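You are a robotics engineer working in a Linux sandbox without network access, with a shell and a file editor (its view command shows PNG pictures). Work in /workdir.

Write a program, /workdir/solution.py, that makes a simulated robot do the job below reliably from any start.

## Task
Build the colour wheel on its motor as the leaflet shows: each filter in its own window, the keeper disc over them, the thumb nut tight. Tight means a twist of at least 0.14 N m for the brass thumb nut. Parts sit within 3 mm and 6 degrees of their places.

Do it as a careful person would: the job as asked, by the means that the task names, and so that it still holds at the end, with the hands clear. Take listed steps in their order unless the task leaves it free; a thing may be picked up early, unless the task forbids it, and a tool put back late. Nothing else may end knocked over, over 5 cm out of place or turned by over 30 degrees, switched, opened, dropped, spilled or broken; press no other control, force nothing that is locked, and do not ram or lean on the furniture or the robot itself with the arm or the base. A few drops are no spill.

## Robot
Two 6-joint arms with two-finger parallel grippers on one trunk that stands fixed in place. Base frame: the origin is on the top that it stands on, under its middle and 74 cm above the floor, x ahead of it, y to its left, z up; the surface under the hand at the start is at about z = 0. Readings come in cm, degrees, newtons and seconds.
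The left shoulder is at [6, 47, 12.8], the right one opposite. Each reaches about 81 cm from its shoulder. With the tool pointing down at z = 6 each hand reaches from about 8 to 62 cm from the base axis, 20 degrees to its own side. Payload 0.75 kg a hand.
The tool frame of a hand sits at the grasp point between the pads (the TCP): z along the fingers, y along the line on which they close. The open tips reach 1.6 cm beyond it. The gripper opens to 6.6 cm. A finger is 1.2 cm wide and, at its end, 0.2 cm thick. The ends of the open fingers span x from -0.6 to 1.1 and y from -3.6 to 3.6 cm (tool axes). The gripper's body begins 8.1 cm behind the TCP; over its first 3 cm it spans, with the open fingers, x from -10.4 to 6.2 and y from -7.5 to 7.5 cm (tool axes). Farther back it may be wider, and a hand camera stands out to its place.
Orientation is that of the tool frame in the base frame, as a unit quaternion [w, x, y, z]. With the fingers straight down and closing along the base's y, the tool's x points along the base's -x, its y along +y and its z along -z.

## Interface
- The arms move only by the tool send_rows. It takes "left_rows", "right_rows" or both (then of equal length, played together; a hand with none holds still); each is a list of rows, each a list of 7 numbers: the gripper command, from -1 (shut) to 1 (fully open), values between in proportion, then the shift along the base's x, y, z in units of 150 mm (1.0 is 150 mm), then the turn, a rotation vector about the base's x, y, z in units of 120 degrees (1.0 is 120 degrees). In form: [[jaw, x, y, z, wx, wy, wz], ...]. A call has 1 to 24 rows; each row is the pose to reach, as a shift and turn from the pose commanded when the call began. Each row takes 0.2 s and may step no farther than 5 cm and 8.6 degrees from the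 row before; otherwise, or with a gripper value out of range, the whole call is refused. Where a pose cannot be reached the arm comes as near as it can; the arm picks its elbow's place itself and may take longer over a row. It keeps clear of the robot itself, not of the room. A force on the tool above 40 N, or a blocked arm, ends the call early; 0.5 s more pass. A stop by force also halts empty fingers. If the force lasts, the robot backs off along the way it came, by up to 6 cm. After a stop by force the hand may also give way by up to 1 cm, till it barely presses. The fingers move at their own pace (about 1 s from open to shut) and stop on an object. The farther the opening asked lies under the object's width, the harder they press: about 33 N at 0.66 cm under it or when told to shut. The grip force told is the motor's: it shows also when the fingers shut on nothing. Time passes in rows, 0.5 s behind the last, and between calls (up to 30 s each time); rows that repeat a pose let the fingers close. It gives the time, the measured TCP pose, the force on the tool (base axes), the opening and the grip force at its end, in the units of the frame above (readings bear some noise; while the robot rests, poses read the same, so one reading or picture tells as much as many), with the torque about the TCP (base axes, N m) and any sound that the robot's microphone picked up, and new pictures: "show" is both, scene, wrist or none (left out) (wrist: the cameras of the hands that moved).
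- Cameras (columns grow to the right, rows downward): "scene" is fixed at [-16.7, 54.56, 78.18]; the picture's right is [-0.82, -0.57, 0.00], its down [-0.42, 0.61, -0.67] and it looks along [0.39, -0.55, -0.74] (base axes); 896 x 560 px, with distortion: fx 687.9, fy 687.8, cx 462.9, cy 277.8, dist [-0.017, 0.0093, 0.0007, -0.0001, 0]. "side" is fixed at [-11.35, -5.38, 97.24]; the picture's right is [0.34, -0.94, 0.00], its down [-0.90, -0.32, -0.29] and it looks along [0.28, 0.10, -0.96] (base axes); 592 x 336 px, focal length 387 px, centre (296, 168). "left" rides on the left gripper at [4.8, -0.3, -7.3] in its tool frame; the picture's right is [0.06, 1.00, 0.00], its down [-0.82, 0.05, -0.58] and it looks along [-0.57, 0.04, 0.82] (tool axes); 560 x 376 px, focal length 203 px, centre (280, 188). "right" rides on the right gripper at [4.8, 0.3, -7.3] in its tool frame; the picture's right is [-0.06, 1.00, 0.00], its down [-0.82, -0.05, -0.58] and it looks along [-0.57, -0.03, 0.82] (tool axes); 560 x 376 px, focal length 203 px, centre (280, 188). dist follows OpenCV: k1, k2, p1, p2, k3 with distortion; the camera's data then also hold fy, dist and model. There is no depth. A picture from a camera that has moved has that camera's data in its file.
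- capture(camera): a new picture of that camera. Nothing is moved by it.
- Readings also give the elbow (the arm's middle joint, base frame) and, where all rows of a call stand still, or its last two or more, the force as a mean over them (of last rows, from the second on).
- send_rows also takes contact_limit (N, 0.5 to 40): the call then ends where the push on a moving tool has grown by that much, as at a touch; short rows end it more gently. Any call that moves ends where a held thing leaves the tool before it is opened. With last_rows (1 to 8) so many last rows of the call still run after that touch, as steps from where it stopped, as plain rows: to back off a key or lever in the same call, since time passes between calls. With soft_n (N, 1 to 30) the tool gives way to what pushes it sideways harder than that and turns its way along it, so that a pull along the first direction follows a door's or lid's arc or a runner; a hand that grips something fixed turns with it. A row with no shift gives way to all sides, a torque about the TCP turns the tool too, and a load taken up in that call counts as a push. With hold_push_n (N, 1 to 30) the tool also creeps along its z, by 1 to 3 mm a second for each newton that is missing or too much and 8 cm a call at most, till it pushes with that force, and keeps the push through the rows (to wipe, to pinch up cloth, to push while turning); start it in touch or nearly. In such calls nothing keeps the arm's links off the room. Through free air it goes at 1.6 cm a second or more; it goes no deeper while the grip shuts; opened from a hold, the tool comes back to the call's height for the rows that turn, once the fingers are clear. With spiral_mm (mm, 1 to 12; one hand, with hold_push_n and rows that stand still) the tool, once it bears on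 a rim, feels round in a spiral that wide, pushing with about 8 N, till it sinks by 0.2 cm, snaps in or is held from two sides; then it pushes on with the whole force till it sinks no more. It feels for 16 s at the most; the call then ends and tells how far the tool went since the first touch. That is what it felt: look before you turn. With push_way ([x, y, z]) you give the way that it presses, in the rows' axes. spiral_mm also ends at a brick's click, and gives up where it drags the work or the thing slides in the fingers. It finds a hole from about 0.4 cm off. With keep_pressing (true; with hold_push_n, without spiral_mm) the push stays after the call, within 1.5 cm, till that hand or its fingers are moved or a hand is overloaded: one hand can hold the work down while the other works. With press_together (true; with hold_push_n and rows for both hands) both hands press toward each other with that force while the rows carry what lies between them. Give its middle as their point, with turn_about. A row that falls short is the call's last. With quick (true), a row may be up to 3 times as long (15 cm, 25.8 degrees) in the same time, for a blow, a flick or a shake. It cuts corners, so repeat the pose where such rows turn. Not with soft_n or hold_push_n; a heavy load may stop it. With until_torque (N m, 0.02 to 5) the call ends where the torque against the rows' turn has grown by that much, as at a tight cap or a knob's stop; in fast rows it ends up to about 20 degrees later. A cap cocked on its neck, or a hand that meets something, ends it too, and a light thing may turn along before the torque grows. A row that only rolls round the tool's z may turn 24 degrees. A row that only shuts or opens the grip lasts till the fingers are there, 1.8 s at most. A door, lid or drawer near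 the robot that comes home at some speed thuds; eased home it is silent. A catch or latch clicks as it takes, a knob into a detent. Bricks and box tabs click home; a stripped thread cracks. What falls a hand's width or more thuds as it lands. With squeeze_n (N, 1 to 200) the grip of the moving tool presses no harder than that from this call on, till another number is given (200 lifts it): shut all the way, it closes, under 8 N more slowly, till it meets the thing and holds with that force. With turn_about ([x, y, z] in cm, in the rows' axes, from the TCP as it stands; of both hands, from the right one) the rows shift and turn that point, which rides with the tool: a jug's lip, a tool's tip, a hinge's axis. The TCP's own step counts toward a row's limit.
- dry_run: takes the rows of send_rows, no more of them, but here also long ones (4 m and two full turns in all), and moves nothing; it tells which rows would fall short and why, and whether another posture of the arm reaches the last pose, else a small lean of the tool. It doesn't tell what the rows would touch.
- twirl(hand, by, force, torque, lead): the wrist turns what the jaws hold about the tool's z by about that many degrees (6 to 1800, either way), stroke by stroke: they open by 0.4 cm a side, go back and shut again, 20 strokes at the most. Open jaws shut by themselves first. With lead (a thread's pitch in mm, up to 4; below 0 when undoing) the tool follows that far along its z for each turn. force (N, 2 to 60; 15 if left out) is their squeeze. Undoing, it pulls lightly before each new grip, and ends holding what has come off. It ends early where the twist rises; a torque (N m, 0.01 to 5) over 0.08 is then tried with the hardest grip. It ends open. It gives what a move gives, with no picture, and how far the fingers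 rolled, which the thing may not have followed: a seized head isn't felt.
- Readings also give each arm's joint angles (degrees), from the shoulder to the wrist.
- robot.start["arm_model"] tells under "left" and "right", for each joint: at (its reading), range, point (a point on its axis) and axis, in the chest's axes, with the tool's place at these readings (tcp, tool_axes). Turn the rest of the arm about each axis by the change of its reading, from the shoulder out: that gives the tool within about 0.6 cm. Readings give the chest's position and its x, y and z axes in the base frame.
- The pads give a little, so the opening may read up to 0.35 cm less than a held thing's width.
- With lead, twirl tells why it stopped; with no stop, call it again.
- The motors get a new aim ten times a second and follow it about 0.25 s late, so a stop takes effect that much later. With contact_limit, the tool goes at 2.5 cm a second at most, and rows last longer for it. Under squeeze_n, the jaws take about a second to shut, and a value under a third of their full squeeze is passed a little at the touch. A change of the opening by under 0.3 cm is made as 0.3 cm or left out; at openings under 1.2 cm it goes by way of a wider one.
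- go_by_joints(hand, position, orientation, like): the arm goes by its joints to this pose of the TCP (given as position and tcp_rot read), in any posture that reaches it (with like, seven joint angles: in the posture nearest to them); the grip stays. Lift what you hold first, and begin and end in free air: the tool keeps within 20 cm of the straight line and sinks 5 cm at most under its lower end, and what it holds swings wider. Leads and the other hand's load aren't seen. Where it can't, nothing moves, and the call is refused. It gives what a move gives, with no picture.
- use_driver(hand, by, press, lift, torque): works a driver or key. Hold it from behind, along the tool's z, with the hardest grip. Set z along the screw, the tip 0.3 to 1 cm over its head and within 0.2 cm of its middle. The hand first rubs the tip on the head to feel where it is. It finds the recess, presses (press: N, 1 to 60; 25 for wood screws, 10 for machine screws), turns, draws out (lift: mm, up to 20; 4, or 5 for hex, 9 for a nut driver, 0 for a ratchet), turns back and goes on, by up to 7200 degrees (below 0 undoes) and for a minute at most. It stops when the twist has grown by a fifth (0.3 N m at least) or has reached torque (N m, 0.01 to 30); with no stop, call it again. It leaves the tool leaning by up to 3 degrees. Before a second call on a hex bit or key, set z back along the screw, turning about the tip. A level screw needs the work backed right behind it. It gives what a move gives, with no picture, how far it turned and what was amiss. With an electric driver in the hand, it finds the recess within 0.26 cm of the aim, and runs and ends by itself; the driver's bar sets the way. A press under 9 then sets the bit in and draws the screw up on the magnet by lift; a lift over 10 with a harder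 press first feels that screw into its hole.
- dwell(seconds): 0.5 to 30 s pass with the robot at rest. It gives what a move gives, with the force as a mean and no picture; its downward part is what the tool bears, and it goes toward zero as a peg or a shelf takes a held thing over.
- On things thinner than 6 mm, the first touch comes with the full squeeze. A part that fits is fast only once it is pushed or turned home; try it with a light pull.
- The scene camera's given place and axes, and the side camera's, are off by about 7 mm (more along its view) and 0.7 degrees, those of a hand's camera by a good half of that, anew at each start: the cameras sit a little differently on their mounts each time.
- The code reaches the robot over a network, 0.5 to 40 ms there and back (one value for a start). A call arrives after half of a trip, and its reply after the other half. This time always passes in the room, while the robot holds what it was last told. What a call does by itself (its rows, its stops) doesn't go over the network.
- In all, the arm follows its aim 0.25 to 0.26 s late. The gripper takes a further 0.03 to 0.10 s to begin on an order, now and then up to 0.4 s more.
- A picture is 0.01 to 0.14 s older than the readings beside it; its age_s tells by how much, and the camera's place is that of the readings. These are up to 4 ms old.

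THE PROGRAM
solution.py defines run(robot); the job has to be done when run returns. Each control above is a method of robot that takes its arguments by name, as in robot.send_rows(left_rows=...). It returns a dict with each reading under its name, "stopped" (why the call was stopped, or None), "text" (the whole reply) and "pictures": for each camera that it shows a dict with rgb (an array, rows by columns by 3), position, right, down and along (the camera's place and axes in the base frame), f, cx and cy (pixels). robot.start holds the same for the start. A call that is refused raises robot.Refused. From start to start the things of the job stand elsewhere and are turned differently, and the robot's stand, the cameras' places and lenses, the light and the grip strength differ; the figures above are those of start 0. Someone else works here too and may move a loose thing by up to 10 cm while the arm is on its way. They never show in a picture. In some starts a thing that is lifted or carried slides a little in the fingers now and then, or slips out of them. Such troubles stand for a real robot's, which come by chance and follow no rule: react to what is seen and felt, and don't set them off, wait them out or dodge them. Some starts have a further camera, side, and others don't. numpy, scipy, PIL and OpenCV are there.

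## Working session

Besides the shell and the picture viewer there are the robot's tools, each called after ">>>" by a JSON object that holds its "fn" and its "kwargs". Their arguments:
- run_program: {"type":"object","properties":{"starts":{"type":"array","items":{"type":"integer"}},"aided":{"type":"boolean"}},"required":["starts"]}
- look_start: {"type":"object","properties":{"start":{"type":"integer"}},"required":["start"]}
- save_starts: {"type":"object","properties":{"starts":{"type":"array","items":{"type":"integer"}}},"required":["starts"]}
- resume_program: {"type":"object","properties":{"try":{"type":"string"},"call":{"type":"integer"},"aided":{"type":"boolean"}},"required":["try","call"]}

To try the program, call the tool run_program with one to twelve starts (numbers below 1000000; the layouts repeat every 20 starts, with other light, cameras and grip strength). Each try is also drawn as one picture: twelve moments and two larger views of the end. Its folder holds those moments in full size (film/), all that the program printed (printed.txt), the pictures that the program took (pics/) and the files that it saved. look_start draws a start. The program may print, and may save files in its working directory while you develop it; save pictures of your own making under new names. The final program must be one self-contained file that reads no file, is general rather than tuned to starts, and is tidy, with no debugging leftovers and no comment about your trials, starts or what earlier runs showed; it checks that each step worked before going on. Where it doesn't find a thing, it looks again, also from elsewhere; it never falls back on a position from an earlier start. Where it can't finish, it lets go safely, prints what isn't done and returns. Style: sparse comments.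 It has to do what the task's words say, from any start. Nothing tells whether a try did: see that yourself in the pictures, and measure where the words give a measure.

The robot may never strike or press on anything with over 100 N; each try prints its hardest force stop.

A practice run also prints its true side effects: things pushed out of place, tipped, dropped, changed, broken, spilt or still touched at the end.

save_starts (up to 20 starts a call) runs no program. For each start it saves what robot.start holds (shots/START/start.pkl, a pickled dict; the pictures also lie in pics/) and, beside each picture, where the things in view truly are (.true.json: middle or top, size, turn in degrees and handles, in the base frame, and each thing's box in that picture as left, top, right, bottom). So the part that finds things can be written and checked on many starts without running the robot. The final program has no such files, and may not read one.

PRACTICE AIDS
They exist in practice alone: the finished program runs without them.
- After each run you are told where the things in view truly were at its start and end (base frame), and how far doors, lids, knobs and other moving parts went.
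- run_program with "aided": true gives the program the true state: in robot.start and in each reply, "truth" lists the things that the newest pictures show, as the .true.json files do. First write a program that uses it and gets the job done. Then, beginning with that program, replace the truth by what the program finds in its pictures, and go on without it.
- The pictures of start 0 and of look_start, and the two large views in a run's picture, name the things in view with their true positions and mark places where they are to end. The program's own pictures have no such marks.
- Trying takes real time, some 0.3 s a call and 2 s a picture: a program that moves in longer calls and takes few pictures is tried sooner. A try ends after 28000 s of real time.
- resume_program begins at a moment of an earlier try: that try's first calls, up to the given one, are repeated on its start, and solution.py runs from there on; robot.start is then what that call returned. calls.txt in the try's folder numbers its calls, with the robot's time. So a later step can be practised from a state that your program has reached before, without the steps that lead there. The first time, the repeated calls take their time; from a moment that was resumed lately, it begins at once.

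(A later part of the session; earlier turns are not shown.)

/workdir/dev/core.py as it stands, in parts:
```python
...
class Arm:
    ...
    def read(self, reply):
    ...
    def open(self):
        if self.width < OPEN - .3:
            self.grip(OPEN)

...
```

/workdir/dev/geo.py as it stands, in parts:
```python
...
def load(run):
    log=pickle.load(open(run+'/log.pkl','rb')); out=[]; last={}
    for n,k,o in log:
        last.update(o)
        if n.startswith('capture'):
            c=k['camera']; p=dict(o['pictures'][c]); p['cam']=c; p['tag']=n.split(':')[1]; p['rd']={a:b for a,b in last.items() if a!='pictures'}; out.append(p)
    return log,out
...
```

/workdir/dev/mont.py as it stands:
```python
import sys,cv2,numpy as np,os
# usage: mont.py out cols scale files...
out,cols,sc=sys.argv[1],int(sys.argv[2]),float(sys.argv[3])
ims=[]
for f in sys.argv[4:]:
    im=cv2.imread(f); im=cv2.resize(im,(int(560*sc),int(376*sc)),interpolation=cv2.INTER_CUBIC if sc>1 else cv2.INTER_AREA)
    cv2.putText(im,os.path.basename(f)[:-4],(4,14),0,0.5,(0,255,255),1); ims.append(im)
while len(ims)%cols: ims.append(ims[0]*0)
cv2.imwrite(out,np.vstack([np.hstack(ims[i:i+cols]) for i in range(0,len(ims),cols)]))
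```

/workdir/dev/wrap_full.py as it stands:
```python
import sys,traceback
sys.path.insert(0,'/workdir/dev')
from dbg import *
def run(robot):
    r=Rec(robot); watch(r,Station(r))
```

>>> {"fn": "run_program", "kwargs": {"starts": [200,201,202,203,204,205,206,207,208,209]}}

```text
start 200: the program ran to its end; ended at 800 s after 537 calls; force stops 0; side effects: none; picture: runs/039_start200/film.png
truly, at the start (base frame, cm): filter wheel middle [18.6, 29.0, 1.0], turned 142.0 degrees; red filter middle [39.6, -5.9, 0.9], turned -25.0 degrees; green filter middle [24.0, -9.0, 0.9], turned -131.0 degrees; blue filter middle [38.3, 8.9, 0.9], turned -57.0 degrees; yellow filter middle [28.3, -26.6, 0.9], turned -161.0 degrees; purple filter middle [10.7, -9.9, 0.9], turned 168.0 degrees; orange filter middle [37.3, 1.9, 0.9], turned -56.0 degrees; teal filter middle [28.7, -16.5, 0.9], turned 21.0 degrees; pink filter middle [15.7, -18.7, 0.9], turned 103.0 degrees; keeper disc middle [37.2, 26.3, 0.7], turned -12.0 degrees; brass thumb nut middle [36.1, -24.3, 0.8], turned 69.0 degrees; motor plate middle [21.0, 5.0, 4.7], turned -90.0 degrees; colour wheel leaflet middle [55.8, -3.8, 13.3], turned -88.0 degrees
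truly, at the end (base frame, cm): filter wheel middle [21.0, 5.1, 5.6], turned -92.0 degrees; red filter middle [16.6, 1.7, 5.6], turned -16.0 degrees; green filter middle [19.8, -0.4, 5.6], turned -153.0 degrees; blue filter middle [23.6, 0.1, 5.6], turned -67.0 degrees; yellow filter middle [26.2, 3.0, 5.6], turned -137.0 degrees; purple filter middle [26.3, 6.8, 5.6], turned 136.0 degrees; orange filter middle [23.9, 9.8, 5.6], turned -30.0 degrees; teal filter middle [20.2, 10.6, 5.6], turned 31.0 degrees; pink filter middle [16.9, 8.8, 5.6], turned 76.0 degrees; keeper disc middle [21.0, 5.0, 7.3], turned -57.0 degrees; brass thumb nut middle [21.0, 5.0, 8.7], turned 124.0 degrees; motor plate middle [21.0, 5.0, 4.7], turned -90.0 degrees
The colour wheel is built and its nut is tight.

start 201: the program ran to its end; ended at 720 s after 457 calls; force stops 0; side effects: none; picture: runs/039_start201/film.png
truly, at the start (base frame, cm): filter wheel middle [22.5, 18.1, 1.0], turned -71.0 degrees; red filter middle [43.1, 0.5, 0.9], turned -5.0 degrees; green filter middle [37.3, -22.6, 0.9], turned 149.0 degrees; blue filter middle [45.4, -13.2, 0.9], turned 54.0 degrees; yellow filter middle [48.6, -7.1, 0.9], turned -103.0 degrees; purple filter middle [30.4, -23.9, 0.9], turned -11.0 degrees; orange filter middle [15.5, -19.7, 0.9], turned 91.0 degrees; teal filter middle [25.6, -32.9, 0.9], turned -178.0 degrees; pink filter middle [6.4, -23.9, 0.9], turned -180.0 degrees; keeper disc middle [40.8, 20.6, 0.7], turned 27.0 degrees; brass thumb nut middle [27.0, -17.7, 0.8], turned -133.0 degrees; motor plate middle [31.0, -5.0, 4.7], turned -90.0 degrees
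truly, at the end (base frame, cm): filter wheel middle [31.0, -5.0, 5.6], turned -90.0 degrees; red filter middle [26.7, -8.6, 5.6], turned -23.0 degrees; green filter middle [30.1, -10.6, 5.6], turned 164.0 degrees; blue filter middle [33.9, -9.8, 5.6], turned 68.0 degrees; yellow filter middle [36.2, -6.9, 5.6], turned -75.0 degrees; purple filter middle [36.2, -3.1, 5.6], turned 30.0 degrees; orange filter middle [33.8, -0.2, 5.6], turned 153.0 degrees; teal filter middle [30.0, 0.5, 5.6], turned -152.0 degrees; pink filter middle [26.7, -1.5, 5.6], turned 156.0 degrees; keeper disc middle [31.0, -5.0, 7.3], turned 4.0 degrees; brass thumb nut middle [31.0, -5.0, 8.7], turned -128.0 degrees; motor plate middle [31.0, -5.0, 4.7], turned -90.0 degrees
The colour wheel is built and its nut is tight.

start 202: the program ran to its end; ended at 896 s after 514 calls; force stops 0; side effects: none; picture: runs/039_start202/film.png
truly, at the start (base frame, cm): filter wheel middle [29.1, 28.2, 1.0], turned -38.0 degrees; red filter middle [3.5, -28.0, 0.9], turned 25.0 degrees; green filter middle [1.6, -19.2, 0.9], turned 120.0 degrees; blue filter middle [47.1, -33.9, 0.9], turned 71.0 degrees; yellow filter middle [36.8, -17.1, 0.9], turned -85.0 degrees; purple filter middle [29.4, -12.5, 0.9], turned 111.0 degrees; orange filter middle [30.7, -26.0, 0.9], turned 17.0 degrees; teal filter middle [44.1, -18.6, 0.9], turned -65.0 degrees; pink filter middle [19.1, -15.1, 0.9], turned -177.0 degrees; keeper disc middle [42.6, 9.2, 0.7], turned 35.0 degrees; brass thumb nut middle [22.2, -22.5, 0.8], turned -69.0 degrees; motor plate middle [26.0, 0.0, 4.7], turned -90.0 degrees; colour wheel leaflet middle [62.9, -9.9, 13.3], turned -94.0 degrees
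truly, at the end (base frame, cm): filter wheel middle [26.0, 0.0, 5.6], turned -90.0 degrees; red filter middle [21.8, -3.6, 5.6], turned 37.0 degrees; green filter middle [25.1, -5.5, 5.6], turned 15.0 degrees; blue filter middle [28.8, -4.8, 5.6], turned -160.0 degrees; yellow filter middle [31.2, -1.9, 5.6], turned -71.0 degrees; purple filter middle [31.2, 1.9, 5.6], turned 161.0 degrees; orange filter middle [28.7, 4.8, 5.6], turned 8.0 degrees; teal filter middle [25.0, 5.5, 5.6], turned -55.0 degrees; pink filter middle [21.7, 3.6, 5.6], turned -172.0 degrees; keeper disc middle [26.0, 0.0, 7.3], turned 20.0 degrees; brass thumb nut middle [26.0, 0.0, 8.7], turned -54.0 degrees; motor plate middle [26.0, 0.0, 4.7], turned -90.0 degrees
keeper: stopped in row 5 (left hand): the held thing left the tool; the commanded pose is now the measured one
keeper: the keeper is not where it was
The colour wheel is built and its nut is tight.

start 203: the program ran to its end; ended at 804 s after 520 calls; force stops 0; side effects: none; picture: runs/039_start203/film.png
truly, at the start (base frame, cm): filter wheel middle [3.0, 28.3, 1.0], turned -81.0 degrees; red filter middle [16.4, -26.7, 0.9], turned -36.0 degrees; green filter middle [25.6, -12.4, 0.9], turned 171.0 degrees; blue filter middle [31.5, -10.8, 0.9], turned 160.0 degrees; yellow filter middle [27.4, -23.1, 0.9], turned 24.0 degrees; purple filter middle [12.0, -18.1, 0.9], turned -27.0 degrees; orange filter middle [21.5, -20.1, 0.9], turned 124.0 degrees; teal filter middle [29.1, 10.3, 0.9], turned 157.0 degrees; pink filter middle [39.6, -32.3, 0.9], turned -130.0 degrees; keeper disc middle [25.2, 22.1, 0.7], turned 98.0 degrees; brass thumb nut middle [16.1, -32.3, 0.8], turned 119.0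 degrees
truly, at the end (base frame, cm): filter wheel middle [16.0, -0.1, 5.6], turned -87.0 degrees; red filter middle [11.9, -3.9, 5.6], turned -108.0 degrees; green filter middle [15.3, -5.6, 5.6], turned 125.0 degrees; blue filter middle [19.0, -4.7, 5.6], turned -177.0 degrees; yellow filter middle [21.3, -1.7, 5.6], turned 53.0 degrees; purple filter middle [21.1, 2.1, 5.6], turned 3.0 degrees; orange filter middle [18.5, 4.9, 5.6], turned 98.0 degrees; teal filter middle [14.7, 5.3, 5.6], turned -150.0 degrees; pink filter middle [11.4, 3.3, 5.6], turned -128.0 degrees; keeper disc middle [16.0, -0.1, 7.3], turned 77.0 degrees; brass thumb nut middle [16.0, -0.1, 8.7], turned 153.0 degrees
The colour wheel is built and its nut is tight.

start 204: the program ran to its end; ended at 864 s after 505 calls; force stops 0; side effects: none; picture: runs/039_start204/film.png
truly, at the start (base frame, cm): filter wheel middle [23.3, 26.3, 1.0], turned -82.0 degrees; red filter middle [42.9, -13.1, 0.9], turned 91.0 degrees; green filter middle [20.8, -21.9, 0.9], turned -135.0 degrees; blue filter middle [26.5, -9.4, 0.9], turned 9.0 degrees; yellow filter middle [3.6, -11.3, 0.9], turned -176.0 degrees; purple filter middle [31.5, -10.1, 0.9], turned 0.0 degrees; orange filter middle [30.9, -24.6, 0.9], turned -68.0 degrees; teal filter middle [4.6, -27.3, 0.9], turned 158.0 degrees; pink filter middle [28.2, -16.9, 0.9], turned 127.0 degrees; keeper disc middle [39.7, 12.6, 0.7], turned 133.0 degrees; brass thumb nut middle [47.1, -18.0, 0.8], turned 17.0 degrees; motor plate middle [21.0, 5.0, 4.7], turned -90.0 degrees; colour wheel leaflet middle [58.2, 9.0, 13.3], turned -90.0 degrees
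truly, at the end (base frame, cm): filter wheel middle [21.0, 5.0, 5.6], turned -92.0 degrees; red filter middle [16.6, 1.6, 5.6], turned 9.0 degrees; green filter middle [19.8, -0.5, 5.6], turned -154.0 degrees; blue filter middle [23.6, 0.1, 5.6], turned 38.0 degrees; yellow filter middle [26.2, 2.9, 5.6], turned 57.0 degrees; purple filter middle [26.4, 6.7, 5.6], turned 38.0 degrees; orange filter middle [24.0, 9.7, 5.6], turned 4.0 degrees; teal filter middle [20.2, 10.6, 5.6], turned -84.0 degrees; pink filter middle [16.9, 8.8, 5.6], turned 159.0 degrees; keeper disc middle [21.0, 5.0, 7.3], turned 117.0 degrees; brass thumb nut middle [21.0, 5.0, 8.7], turned 78.0 degrees; motor plate middle [21.0, 5.0, 4.7], turned -90.0 degrees
keeper: stopped in row 6 (left hand): the held thing left the tool; the commanded pose is now the measured one
The colour wheel is built and its nut is tight.

start 205: the program ran to its end; ended at 846 s after 509 calls; force stops 0; side effects: none; picture: runs/039_start205/film.png
truly, at the start (base frame, cm): filter wheel middle [27.8, 32.4, 1.0], turned 140.0 degrees; red filter middle [15.2, -33.6, 0.9], turned -45.0 degrees; green filter middle [23.4, -20.1, 0.9], turned 11.0 degrees; blue filter middle [31.3, -15.0, 0.9], turned 135.0 degrees; yellow filter middle [1.0, -21.6, 0.9], turned -121.0 degrees; purple filter middle [12.3, -22.9, 0.9], turned 101.0 degrees; orange filter middle [33.9, 17.8, 0.9], turned -126.0 degrees; teal filter middle [23.7, -15.0, 0.9], turned -87.0 degrees; pink filter middle [28.6, -25.2, 0.9], turned -173.0 degrees; keeper disc middle [36.8, 6.5, 0.7], turned 73.0 degrees; brass thumb nut middle [38.9, -18.8, 0.8], turned 6.0 degrees; colour wheel leaflet middle [54.0, 12.3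, 13.3], turned -90.0 degrees; motor plate middle [21.0, 5.0, 4.7], turned -90.0 degrees
truly, at the end (base frame, cm): filter wheel middle [21.0, 5.0, 5.6], turned -90.0 degrees; red filter middle [16.7, 1.4, 5.6], turned -134.0 degrees; green filter middle [20.0, -0.5, 5.6], turned 2.0 degrees; blue filter middle [23.7, 0.1, 5.6], turned 152.0 degrees; yellow filter middle [26.2, 3.1, 5.6], turned -164.0 degrees; purple filter middle [26.2, 6.9, 5.6], turned 116.0 degrees; orange filter middle [23.8, 9.8, 5.6], turned -122.0 degrees; teal filter middle [20.0, 10.5, 5.6], turned -82.0 degrees; pink filter middle [16.7, 8.7, 5.6], turned -147.0 degrees; keeper disc middle [21.0, 5.1, 7.3], turned 110.0 degrees; brass thumb nut middle [21.0, 5.0, 8.7], turned 90.0 degrees; motor plate middle [21.0, 5.0, 4.7], turned -90.0 degrees; colour wheel leaflet middle [54.0, 12.3, 13.3], turned -90.0 degrees
keeper: the keeper does not sit in its place
The colour wheel is built and its nut is tight.

start 206: the program ran to its end; ended at 975 s after 602 calls; force stops 0; side effects: none; picture: runs/039_start206/film.png
truly, at the start (base frame, cm): filter wheel middle [26.8, 27.8, 1.0], turned -98.0 degrees; red filter middle [31.8, -15.8, 0.9], turned -162.0 degrees; green filter middle [52.3, -28.5, 0.9], turned -153.0 degrees; blue filter middle [44.4, -16.2, 0.9], turned -9.0 degrees; yellow filter middle [21.9, -7.3, 0.9], turned 33.0 degrees; purple filter middle [15.5, -25.6, 0.9], turned 121.0 degrees; orange filter middle [49.3, 8.8, 0.9], turned 154.0 degrees; teal filter middle [28.3, -8.1, 0.9], turned 34.0 degrees; pink filter middle [25.9, -23.7, 0.9], turned -100.0 degrees; keeper disc middle [47.2, -7.3, 0.7], turned -7.0 degrees; brass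 thumb nut middle [7.3, -13.3, 0.8], turned 103.0 degrees; motor plate middle [31.0, 5.0, 4.7], turned -90.0 degrees; colour wheel leaflet middle [65.9, 5.3, 13.3], turned -88.0 degrees
truly, at the end (base frame, cm): filter wheel middle [31.0, 5.0, 5.6], turned -84.0 degrees; red filter middle [27.0, 1.1, 5.6], turned 162.0 degrees; green filter middle [30.5, -0.5, 5.6], turned -107.0 degrees; blue filter middle [34.2, 0.5, 5.6], turned 42.0 degrees; yellow filter middle [36.4, 3.6, 5.6], turned 52.0 degrees; purple filter middle [36.0, 7.5, 5.6], turned -25.0 degrees; orange filter middle [33.3, 10.1, 5.6], turned -177.0 degrees; teal filter middle [29.5, 10.5, 5.6], turned 77.0 degrees; pink filter middle [26.4, 8.3, 5.6], turned -84.0 degrees; keeper disc middle [31.0, 5.0, 7.3], turned 43.0 degrees; brass thumb nut middle [31.0, 5.0, 8.7], turned 91.0 degrees; motor plate middle [31.0, 5.0, 4.7], turned -90.0 degrees
blue: the blue is not where it was
nut: stopped in row 5 (left hand): the held thing left the tool; the commanded pose is now the measured one
The colour wheel is built and its nut is tight.

start 207: the program ran to its end; ended at 754 s after 487 calls; force stops 0; side effects: none; picture: runs/039_start207/film.png
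truly, at the start (base frame, cm): filter wheel middle [13.8, 28.0, 1.0], turned -63.0 degrees; red filter middle [21.3, -20.2, 0.9], turned -7.0 degrees; green filter middle [10.1, -24.7, 0.9], turned 97.0 degrees; blue filter middle [29.8, -20.2, 0.9], turned -46.0 degrees; yellow filter middle [43.4, 1.9, 0.9], turned 69.0 degrees; purple filter middle [35.1, -32.9, 0.9], turned -175.0 degrees; orange filter middle [23.2, -14.8, 0.9], turned 158.0 degrees; teal filter middle [41.4, -13.1, 0.9], turned 19.0 degrees; pink filter middle [39.1, -6.9, 0.9], turned -73.0 degrees; keeper disc middle [39.6, 24.9, 0.7], turned -141.0 degrees; brass thumb nut middle [24.2, -36.2, 0.8], turned 38.0 degrees; motor plate middle [26.0, 0.0, 4.7], turned -90.0 degrees; colour wheel leaflet middle [58.7, -4.5, 13.3], turned -92.0 degrees
truly, at the end (base frame, cm): filter wheel middle [26.0, 0.0, 5.6], turned -88.0 degrees; red filter middle [21.9, -3.7, 5.6], turned 50.0 degrees; green filter middle [25.2, -5.5, 5.6], turned 65.0 degrees; blue filter middle [29.0, -4.7, 5.6], turned -25.0 degrees; yellow filter middle [31.3, -1.7, 5.6], turned 89.0 degrees; purple filter middle [31.2, 2.1, 5.6], turned -83.0 degrees; orange filter middle [28.6, 4.9, 5.6], turned 126.0 degrees; teal filter middle [24.9, 5.5, 5.6], turned -59.0 degrees; pink filter middle [21.6, 3.5, 5.6], turned -58.0 degrees; keeper disc middle [26.0, 0.0, 7.3], turned -145.0 degrees; brass thumb nut middle [26.0, 0.0, 8.7], turned 84.0 degrees; motor plate middle [26.0, 0.0, 4.7], turned -90.0 degrees
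The colour wheel is built and its nut is tight.

start 208: the program ran to its end; ended at 795 s after 509 calls; force stops 0; side effects: none; picture: runs/039_start208/film.png
truly, at the start (base frame, cm): filter wheel middle [21.0, 34.1, 1.0], turned 13.0 degrees; red filter middle [25.9, -30.8, 0.9], turned 90.0 degrees; green filter middle [3.9, -9.1, 0.9], turned 128.0 degrees; blue filter middle [44.5, -4.6, 0.9], turned -82.0 degrees; yellow filter middle [15.3, -15.4, 0.9], turned -92.0 degrees; purple filter middle [41.5, -23.0, 0.9], turned -178.0 degrees; orange filter middle [43.4, 3.0, 0.9], turned -115.0 degrees; teal filter middle [29.7, -24.1, 0.9], turned 89.0 degrees; pink filter middle [20.2, -11.7, 0.9], turned 176.0 degrees; keeper disc middle [43.9, 14.9, 0.7], turned -24.0 degrees; brass thumb nut middle [25.7, -18.9, 0.8], turned -122.0 degrees; motor plate middle [26.0, 5.0, 4.7], turned -90.0 degrees; colour wheel leaflet middle [63.5, 6.8, 13.3], turned -86.0 degrees
truly, at the end (base frame, cm): filter wheel middle [26.0, 5.0, 5.6], turned -88.0 degrees; red filter middle [21.8, 1.3, 5.6], turned 169.0 degrees; green filter middle [25.2, -0.5, 5.6], turned -172.0 degrees; blue filter middle [28.9, 0.2, 5.6], turned -69.0 degrees; yellow filter middle [31.3, 3.2, 5.6], turned -102.0 degrees; purple filter middle [31.1, 7.0, 5.6], turned -121.0 degrees; orange filter middle [28.6, 9.9, 5.6], turned -113.0 degrees; teal filter middle [24.9, 10.4, 5.6], turned 117.0 degrees; pink filter middle [21.6, 8.4, 5.6], turned -178.0 degrees; keeper disc middle [26.0, 5.0, 7.3], turned 18.0 degrees; brass thumb nut middle [26.0, 5.0, 8.7], turned 140.0 degrees; motor plate middle [26.0, 5.0, 4.7], turned -90.0 degrees
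The colour wheel is built and its nut is tight.

start 209: the program ran to its end; ended at 807 s after 502 calls; force stops 0; side effects: none; picture: runs/039_start209/film.png
truly, at the start (base frame, cm): filter wheel middle [22.2, 36.2, 1.0], turned -176.0 degrees; red filter middle [16.5, -30.5, 0.9], turned -109.0 degrees; green filter middle [46.4, -5.6, 0.9], turned -14.0 degrees; blue filter middle [35.2, -24.0, 0.9], turned 154.0 degrees; yellow filter middle [26.2, 17.4, 0.9], turned -14.0 degrees; purple filter middle [13.9, -3.7, 0.9], turned -14.0 degrees; orange filter middle [47.2, 11.1, 0.9], turned 6.0 degrees; teal filter middle [47.5, -14.9, 0.9], turned 105.0 degrees; pink filter middle [34.7, -13.9, 0.9], turned -67.0 degrees; keeper disc middle [39.8, 28.3, 0.7], turned 18.0 degrees; brass thumb nut middle [29.8, -21.8, 0.8], turned 66.0 degrees; motor plate middle [31.0, 5.0, 4.7], turned -90.0 degrees; colour wheel leaflet middle [66.6, 2.8, 13.3], turned -82.0 degrees
truly, at the end (base frame, cm): filter wheel middle [31.0, 5.0, 5.6], turned -89.0 degrees; red filter middle [26.8, 1.3, 5.6], turned -54.0 degrees; green filter middle [30.1, -0.5, 5.6], turned -5.0 degrees; blue filter middle [33.8, 0.2, 5.6], turned -155.0 degrees; yellow filter middle [36.2, 3.2, 5.6], turned -19.0 degrees; purple filter middle [36.2, 7.0, 5.6], turned -54.0 degrees; orange filter middle [33.7, 9.9, 5.6], turned 28.0 degrees; teal filter middle [29.9, 10.4, 5.6], turned 141.0 degrees; pink filter middle [26.7, 8.5, 5.6], turned -43.0 degrees; keeper disc middle [31.0, 5.0, 7.3], turned 11.0 degrees; brass thumb nut middle [31.0, 5.0, 8.7], turned 142.0 degrees; motor plate middle [31.0, 5.0, 4.7], turned -90.0 degrees
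wheel: stopped in row 7 (left hand): the held thing left the tool; the commanded pose is now the measured one
The colour wheel is built and its nut is tight.
```

```bash
cd /workdir/runs; grep -l "held thing left" */printed.txt | tr '\n' ' '; echo; ls -d 0* | wc -l; ls 039_start206 039_start206/film; ls 039_start206/pics | wc -l; head -5 039_start206/calls.txt; tail -3 039_start206/calls.txt
```

```text
011_start0/printed.txt 019_start6/printed.txt 023_start49/printed.txt 028_start115/printed.txt 029_start115/printed.txt 032_start137/printed.txt 033_start125/printed.txt 039_start202/printed.txt 039_start204/printed.txt 039_start206/printed.txt 039_start209/printed.txt 
116
039_start206:
calls.txt
film
film.png
pics
printed.txt
solution.py

039_start206/film:
00_0s.png
01_40s.png
02_65s.png
03_107s.png
04_173s.png
05_239s.png
06_301s.png
07_421s.png
08_519s.png
09_714s.png
10_841s.png
11_975s.png
286
1 3.8 s send_rows
2 5.2 s send_rows
3 5.2 s capture
4 6.7 s send_rows
5 6.7 s capture
600 972.7 s send_rows
601 973.6 s send_rows
602 975.1 s send_rows
```

View /workdir/runs/039_start206/film.png

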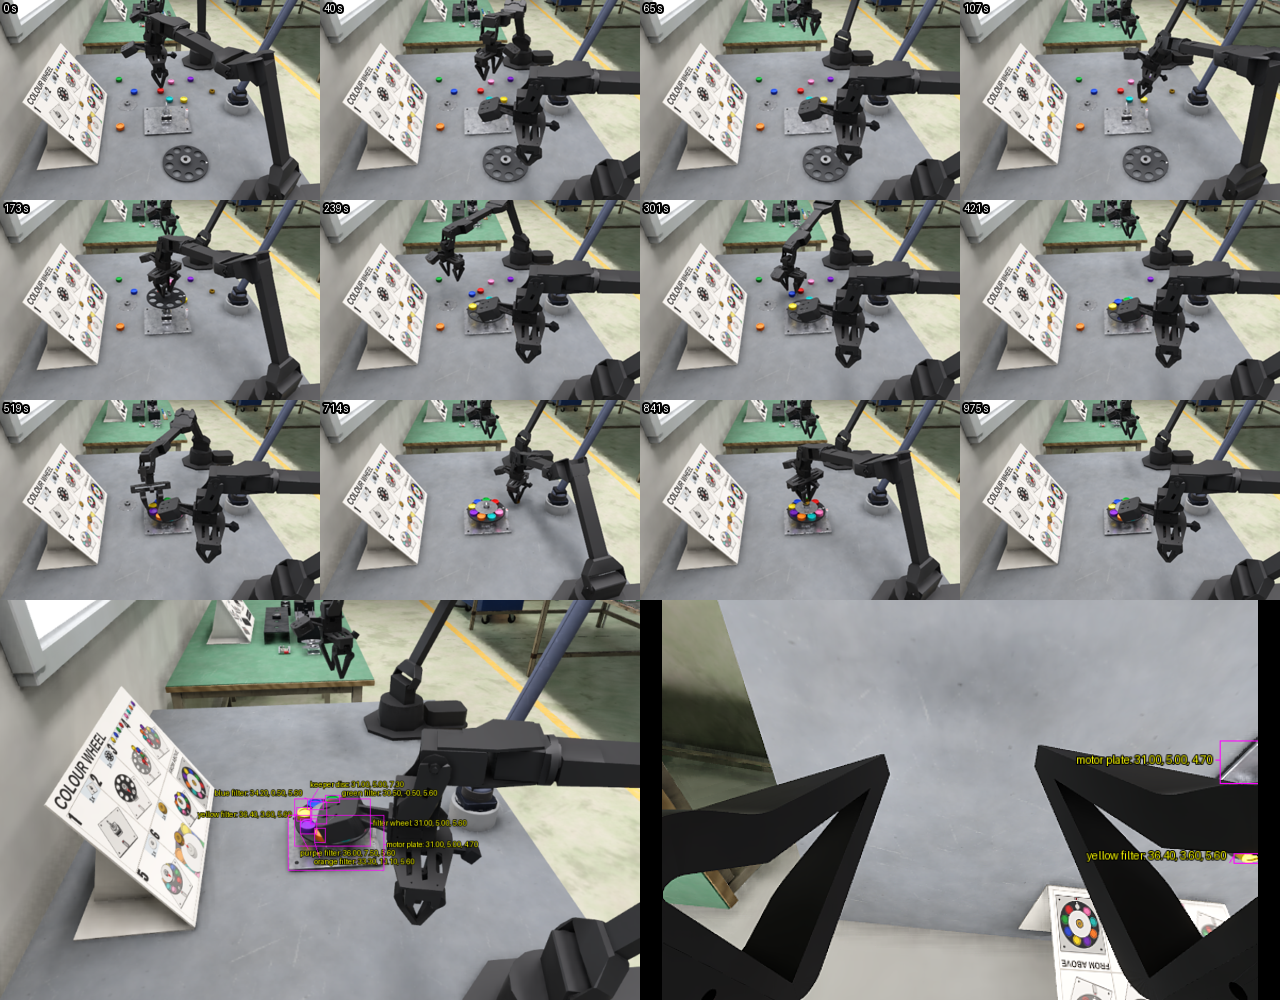

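```bash
cd /workdir/dev; cat > t48.py <<'EOF'
import sys,glob,pickle,re
for run in sorted(glob.glob('/workdir/runs/'+sys.argv[1])):
    try: log=pickle.load(open(run+'/log.pkl','rb'))
    except Exception: continue
    notes=[(int(m[1]),m[2]) for m in re.finditer(r'^\[(\d+)\] (?:plan) (\w+)',open(run+'/notes.txt').read(),re.M)]
    y=None; Y=[]
    for n,k,o in log:
        for t in o.get('truth',[]):
            if t['name']=='filter wheel': y=t['yaw']+90
        Y.append(y)
    print(run[-8:],' '.join(f'{nm[:2]}{Y[k]:+.0f}' for k,nm in notes if nm!='wheel'),'end %+.1f'%Y[-1]); del log
EOF
python t48.py '032_*'; python t48.py '028_*'
```

```text
start130 ye+0 bl+1 gr+0 re-1 pi+0 te+0 or+2 pu+1 ke-2 nu-2 end -2.0
start131 ye-1 bl-1 gr+1 re+1 pi+1 te+0 or-2 pu+1 ke-1 nu-1 nu-1 end -1.0
start132 ye+0 bl+0 gr+0 re+0 pi+2 te-2 or+0 pu+2 ke+0 nu+0 nu+0 end +1.0
start133 ye+0 bl+0 gr-1 re+1 pi+2 te+1 or+2 pu-2 ke+0 nu+0 nu+0 end +0.0
start134 ye+1 bl+1 gr+1 re+1 pi-1 te+2 or+2 pu-4 ke+1 nu+1 nu+1 end +1.0
start135 ye+0 bl+1 bl+1 gr+2 re+2 pi+0 te+0 or+1 or+1 pu+1 ke-1 nu-1 nu-1 end -1.0
start136 ye+0 bl-2 gr-1 re-2 pi+1 te+1 or+3 or+3 pu+0 ke-2 nu-2 nu-2 end -2.0
start137 ye+0 bl+0 gr-3 re+1 pi-1 te+0 or+0 pu-1 ke-3 nu-3 nu-4 nu-4 end -4.0
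start138 ye+0 bl+1 gr+0 re+0 pi+0 te+0 or-1 pu+0 ke-1 nu-1 end -1.0
start139 ye+0 bl-1 gr+1 re+1 pi+2 te+1 or+2 pu+2 ke+2 nu+2 end +2.0
start108 ye+0 bl+1 gr-1 re+0 pi+1 te+0 or+0 pu+0 ke-1 ke-1 ke-1 nu-1 nu-1 end -1.0
start109 ye+0 bl+1 gr-1 re-1 pi+0 te-1 or-1 pu+0 ke+1 nu+1 nu+1 end +2.0
start110 ye+0 bl-1 gr-2 re-2 pi-1 te+0 or+2 pu+2 ke+3 nu+3 end +3.0
start111 ye+0 bl+1 gr+1 re+1 pi+0 te+1 or-1 pu-1 ke-2 nu-2 nu-2 end -2.0
start112 ye+0 bl-1 gr-1 re+0 pi+0 te+2 or+0 pu+1 ke+0 nu+0 nu+0 end +0.0
start113 ye+0 ye+3 ye+3 bl-1 gr-1 re-2 pi+1 te+1 or+3 pu+0 ke-1 nu-1 nu-1 end -1.0
start114 ye+0 bl-2 gr-1 re-2 pi+0 te+1 te+4 or+0 pu+0 ke+0 nu+0 nu+0 end +0.0
start115 ye+0 bl+1 bl+1 gr+2 re+2 pi-1 te+1 or+1 or+1 pu+1 ke-1 nu-1 nu-1 nu-1 end +4.0
start116 ye+0 bl+0 gr+0 re-2 pi+0 te+1 or+2 pu-1 ke+2 nu+2 nu+2 end +2.0
start117 ye+0 ye+0 bl+0 gr+0 re+0 pi+0 te+0 or+0 pu-1 ke+0 nu+0 end -1.0
start118 ye+0 bl+2 gr+0 re+0 pi+0 te+2 or-2 pu-1 ke+0 nu+0 end +0.0
start119 ye+0 bl+0 gr-1 re-2 pi-1 te+2 or+0 or+0 pu+0 ke+0 nu+0 end +0.0
```

```bash
cd /workdir; cp solution.py dev/final_b.py; cp dev/wrap_full.py solution.py
```

```text
(no output)
```

>>> {"fn": "run_program", "kwargs": {"starts": [206,205,202], "aided": true}}

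```text
start 206: the program ran to its end; ended at 782 s after 510 calls; force stops 0; side effects: none; picture: runs/040_start206/film.png
truly, at the start (base frame, cm): filter wheel middle [26.8, 27.8, 1.0], turned -98.0 degrees; red filter middle [31.8, -15.8, 0.9], turned -162.0 degrees; green filter middle [52.3, -28.5, 0.9], turned -153.0 degrees; blue filter middle [44.4, -16.2, 0.9], turned -9.0 degrees; yellow filter middle [21.9, -7.3, 0.9], turned 33.0 degrees; purple filter middle [15.5, -25.6, 0.9], turned 121.0 degrees; orange filter middle [49.3, 8.8, 0.9], turned 154.0 degrees; teal filter middle [28.3, -8.1, 0.9], turned 34.0 degrees; pink filter middle [25.9, -23.7, 0.9], turned -100.0 degrees; keeper disc middle [47.2, -7.3, 0.7], turned -7.0 degrees; brass thumb nut middle [7.3, -13.3, 0.8], turned 103.0 degrees; motor plate middle [31.0, 5.0, 4.7], turned -90.0 degrees; colour wheel leaflet middle [65.9, 5.3, 13.3], turned -88.0 degrees
truly, at the end (base frame, cm): filter wheel middle [31.0, 5.0, 5.6], turned -91.0 degrees; red filter middle [26.7, 1.4, 5.6], turned -108.0 degrees; green filter middle [30.0, -0.5, 5.6], turned -130.0 degrees; blue filter middle [33.7, 0.2, 5.6], turned 33.0 degrees; yellow filter middle [36.2, 3.0, 5.6], turned 54.0 degrees; purple filter middle [36.2, 6.9, 5.6], turned -32.0 degrees; orange filter middle [33.8, 9.8, 5.6], turned 175.0 degrees; teal filter middle [30.1, 10.5, 5.6], turned 65.0 degrees; pink filter middle [26.7, 8.6, 5.6], turned -87.0 degrees; keeper disc middle [31.0, 5.1, 7.3], turned -8.0 degrees; brass thumb nut middle [31.0, 5.0, 8.7], turned 143.0 degrees; motor plate middle [31.0, 5.0, 4.7], turned -90.0 degrees
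   STOP 492 send_rows stopped in row 20 (left hand): the torque grew by the amount asked; the commanded pose is now the measured one
The colour wheel is built and its nut is tight.
calls 511 cpu 75

start 205: the program ran to its end; ended at 830 s after 513 calls; force stops 0; side effects: none; picture: runs/040_start205/film.png
truly, at the start (base frame, cm): filter wheel middle [27.8, 32.4, 1.0], turned 140.0 degrees; red filter middle [15.2, -33.6, 0.9], turned -45.0 degrees; green filter middle [23.4, -20.1, 0.9], turned 11.0 degrees; blue filter middle [31.3, -15.0, 0.9], turned 135.0 degrees; yellow filter middle [1.0, -21.6, 0.9], turned -121.0 degrees; purple filter middle [12.3, -22.9, 0.9], turned 101.0 degrees; orange filter middle [33.9, 17.8, 0.9], turned -126.0 degrees; teal filter middle [23.7, -15.0, 0.9], turned -87.0 degrees; pink filter middle [28.6, -25.2, 0.9], turned -173.0 degrees; keeper disc middle [36.8, 6.5, 0.7], turned 73.0 degrees; brass thumb nut middle [38.9, -18.8, 0.8], turned 6.0 degrees; colour wheel leaflet middle [54.0, 12.3, 13.3], turned -90.0 degrees; motor plate middle [21.0, 5.0, 4.7], turned -90.0 degrees
truly, at the end (base frame, cm): filter wheel middle [21.0, 5.0, 5.6], turned -89.0 degrees; red filter middle [16.8, 1.4, 5.6], turned -133.0 degrees; green filter middle [20.1, -0.5, 5.6], turned 4.0 degrees; blue filter middle [23.8, 0.2, 5.6], turned 150.0 degrees; yellow filter middle [26.2, 3.2, 5.6], turned 165.0 degrees; purple filter middle [26.2, 7.0, 5.6], turned 117.0 degrees; orange filter middle [23.7, 9.9, 5.6], turned -118.0 degrees; teal filter middle [19.9, 10.5, 5.6], turned -83.0 degrees; pink filter middle [16.7, 8.5, 5.6], turned -110.0 degrees; keeper disc middle [21.0, 5.0, 7.3], turned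 105.0 degrees; brass thumb nut middle [21.0, 5.0, 8.7], turned 78.0 degrees; motor plate middle [21.0, 5.0, 4.7], turned -90.0 degrees; colour wheel leaflet middle [54.0, 12.3, 13.3], turned -90.0 degrees
red: the red does not sit in its place
   at 199 true [16.43  2.31  5.6 ] tilt 0
   STOP 502 send_rows stopped in row 4 (right hand): the torque grew by the amount asked; the commanded pose is now the measured one
The colour wheel is built and its nut is tight.
calls 514 cpu 83

start 202: the program ran to its end; ended at 784 s after 468 calls; force stops 0; side effects: none; picture: runs/040_start202/film.png
truly, at the start (base frame, cm): filter wheel middle [29.1, 28.2, 1.0], turned -38.0 degrees; red filter middle [3.5, -28.0, 0.9], turned 25.0 degrees; green filter middle [1.6, -19.2, 0.9], turned 120.0 degrees; blue filter middle [47.1, -33.9, 0.9], turned 71.0 degrees; yellow filter middle [36.8, -17.1, 0.9], turned -85.0 degrees; purple filter middle [29.4, -12.5, 0.9], turned 111.0 degrees; orange filter middle [30.7, -26.0, 0.9], turned 17.0 degrees; teal filter middle [44.1, -18.6, 0.9], turned -65.0 degrees; pink filter middle [19.1, -15.1, 0.9], turned -177.0 degrees; keeper disc middle [42.6, 9.2, 0.7], turned 35.0 degrees; brass thumb nut middle [22.2, -22.5, 0.8], turned -69.0 degrees; motor plate middle [26.0, 0.0, 4.7], turned -90.0 degrees; colour wheel leaflet middle [62.9, -9.9, 13.3], turned -94.0 degrees
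truly, at the end (base frame, cm): filter wheel middle [26.0, 0.0, 5.6], turned -91.0 degrees; red filter middle [21.6, -3.5, 5.6], turned 39.0 degrees; green filter middle [24.9, -5.4, 5.6], turned 8.0 degrees; blue filter middle [28.7, -4.8, 5.6], turned 29.0 degrees; yellow filter middle [31.2, -2.0, 5.6], turned -67.0 degrees; purple filter middle [31.2, 1.8, 5.6], turned 144.0 degrees; orange filter middle [28.8, 4.8, 5.6], turned 5.0 degrees; teal filter middle [25.1, 5.5, 5.6], turned -62.0 degrees; pink filter middle [21.7, 3.7, 5.6], turned -173.0 degrees; keeper disc middle [26.0, 0.0, 7.3], turned 6.0 degrees; brass thumb nut middle [26.0, 0.0, 8.7], turned -87.0 degrees; motor plate middle [26.0, 0.0, 4.7], turned -90.0 degrees
keeper: the keeper is not where it was
   at 288 true [43.57  5.4   0.7 ] tilt 0
   STOP 450 send_rows stopped in row 19 (right hand): the torque grew by the amount asked; the commanded pose is now the measured one
The colour wheel is built and its nut is tight.
calls 469 cpu 103
```

```bash
cd /workdir/runs/039_start206; ls pics | grep png | tail -75 | tr '\n' ' '; ls pics | grep -c true; cat pics/$(ls pics | grep json | tail -1) | head -c 600
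```

```text
219_right.png 225_right.png 228_right.png 238_right.png 241_right.png 245_right.png 249_right.png 251_right.png 257_right.png 259_right.png 272_right.png 276_right.png 279_right.png 281_right.png 285_right.png 288_right.png 294_right.png 296_right.png 298_right.png 301_right.png 305_right.png 311_left.png 313_left.png 318_left.png 320_left.png 331_left.png 333_left.png 344_left.png 347_left.png 349_left.png 360_left.png 362_left.png 368_left.png 373_left.png 378_right.png 380_right.png 384_right.png 387_right.png 403_right.png 407_right.png 413_left.png 415_left.png 417_left.png 422_right.png 424_right.png 429_right.png 431_right.png 441_right.png 446_right.png 448_right.png 452_right.png 464_left.png 466_left.png 476_left.png 479_left.png 481_left.png 485_right.png 488_right.png 490_right.png 495_right.png 497_right.png 499_right.png 504_left.png 506_left.png 514_left.png 516_left.png 529_left.png 544_left.png 558_left.png 570_left.png 584_left.png 596_left.png 610_left.png 627_left.png 650_left.png 0
{"position": [33.09, 9.27, 21.49], "right": [0.9321, -0.3622, -0.0031], "down": [-0.2781, -0.7214, 0.6343], "along": [-0.2319, -0.5904, -0.7731], "f": 202.6, "cx": 280.0, "cy": 188.0, "age_s": 0.035}
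```

```bash
cd /workdir/runs/039_start206/pics; python /workdir/dev/mont.py /workdir/dev/a.png 4 .62 387_right.png 403_right.png 407_right.png 413_left.png 415_left.png 417_left.png 441_right.png 446_right.png 452_right.png 479_left.png 481_left.png 485_right.png 495_right.png 497_right.png 514_left.png 650_left.png
```

```text
(no output)
```

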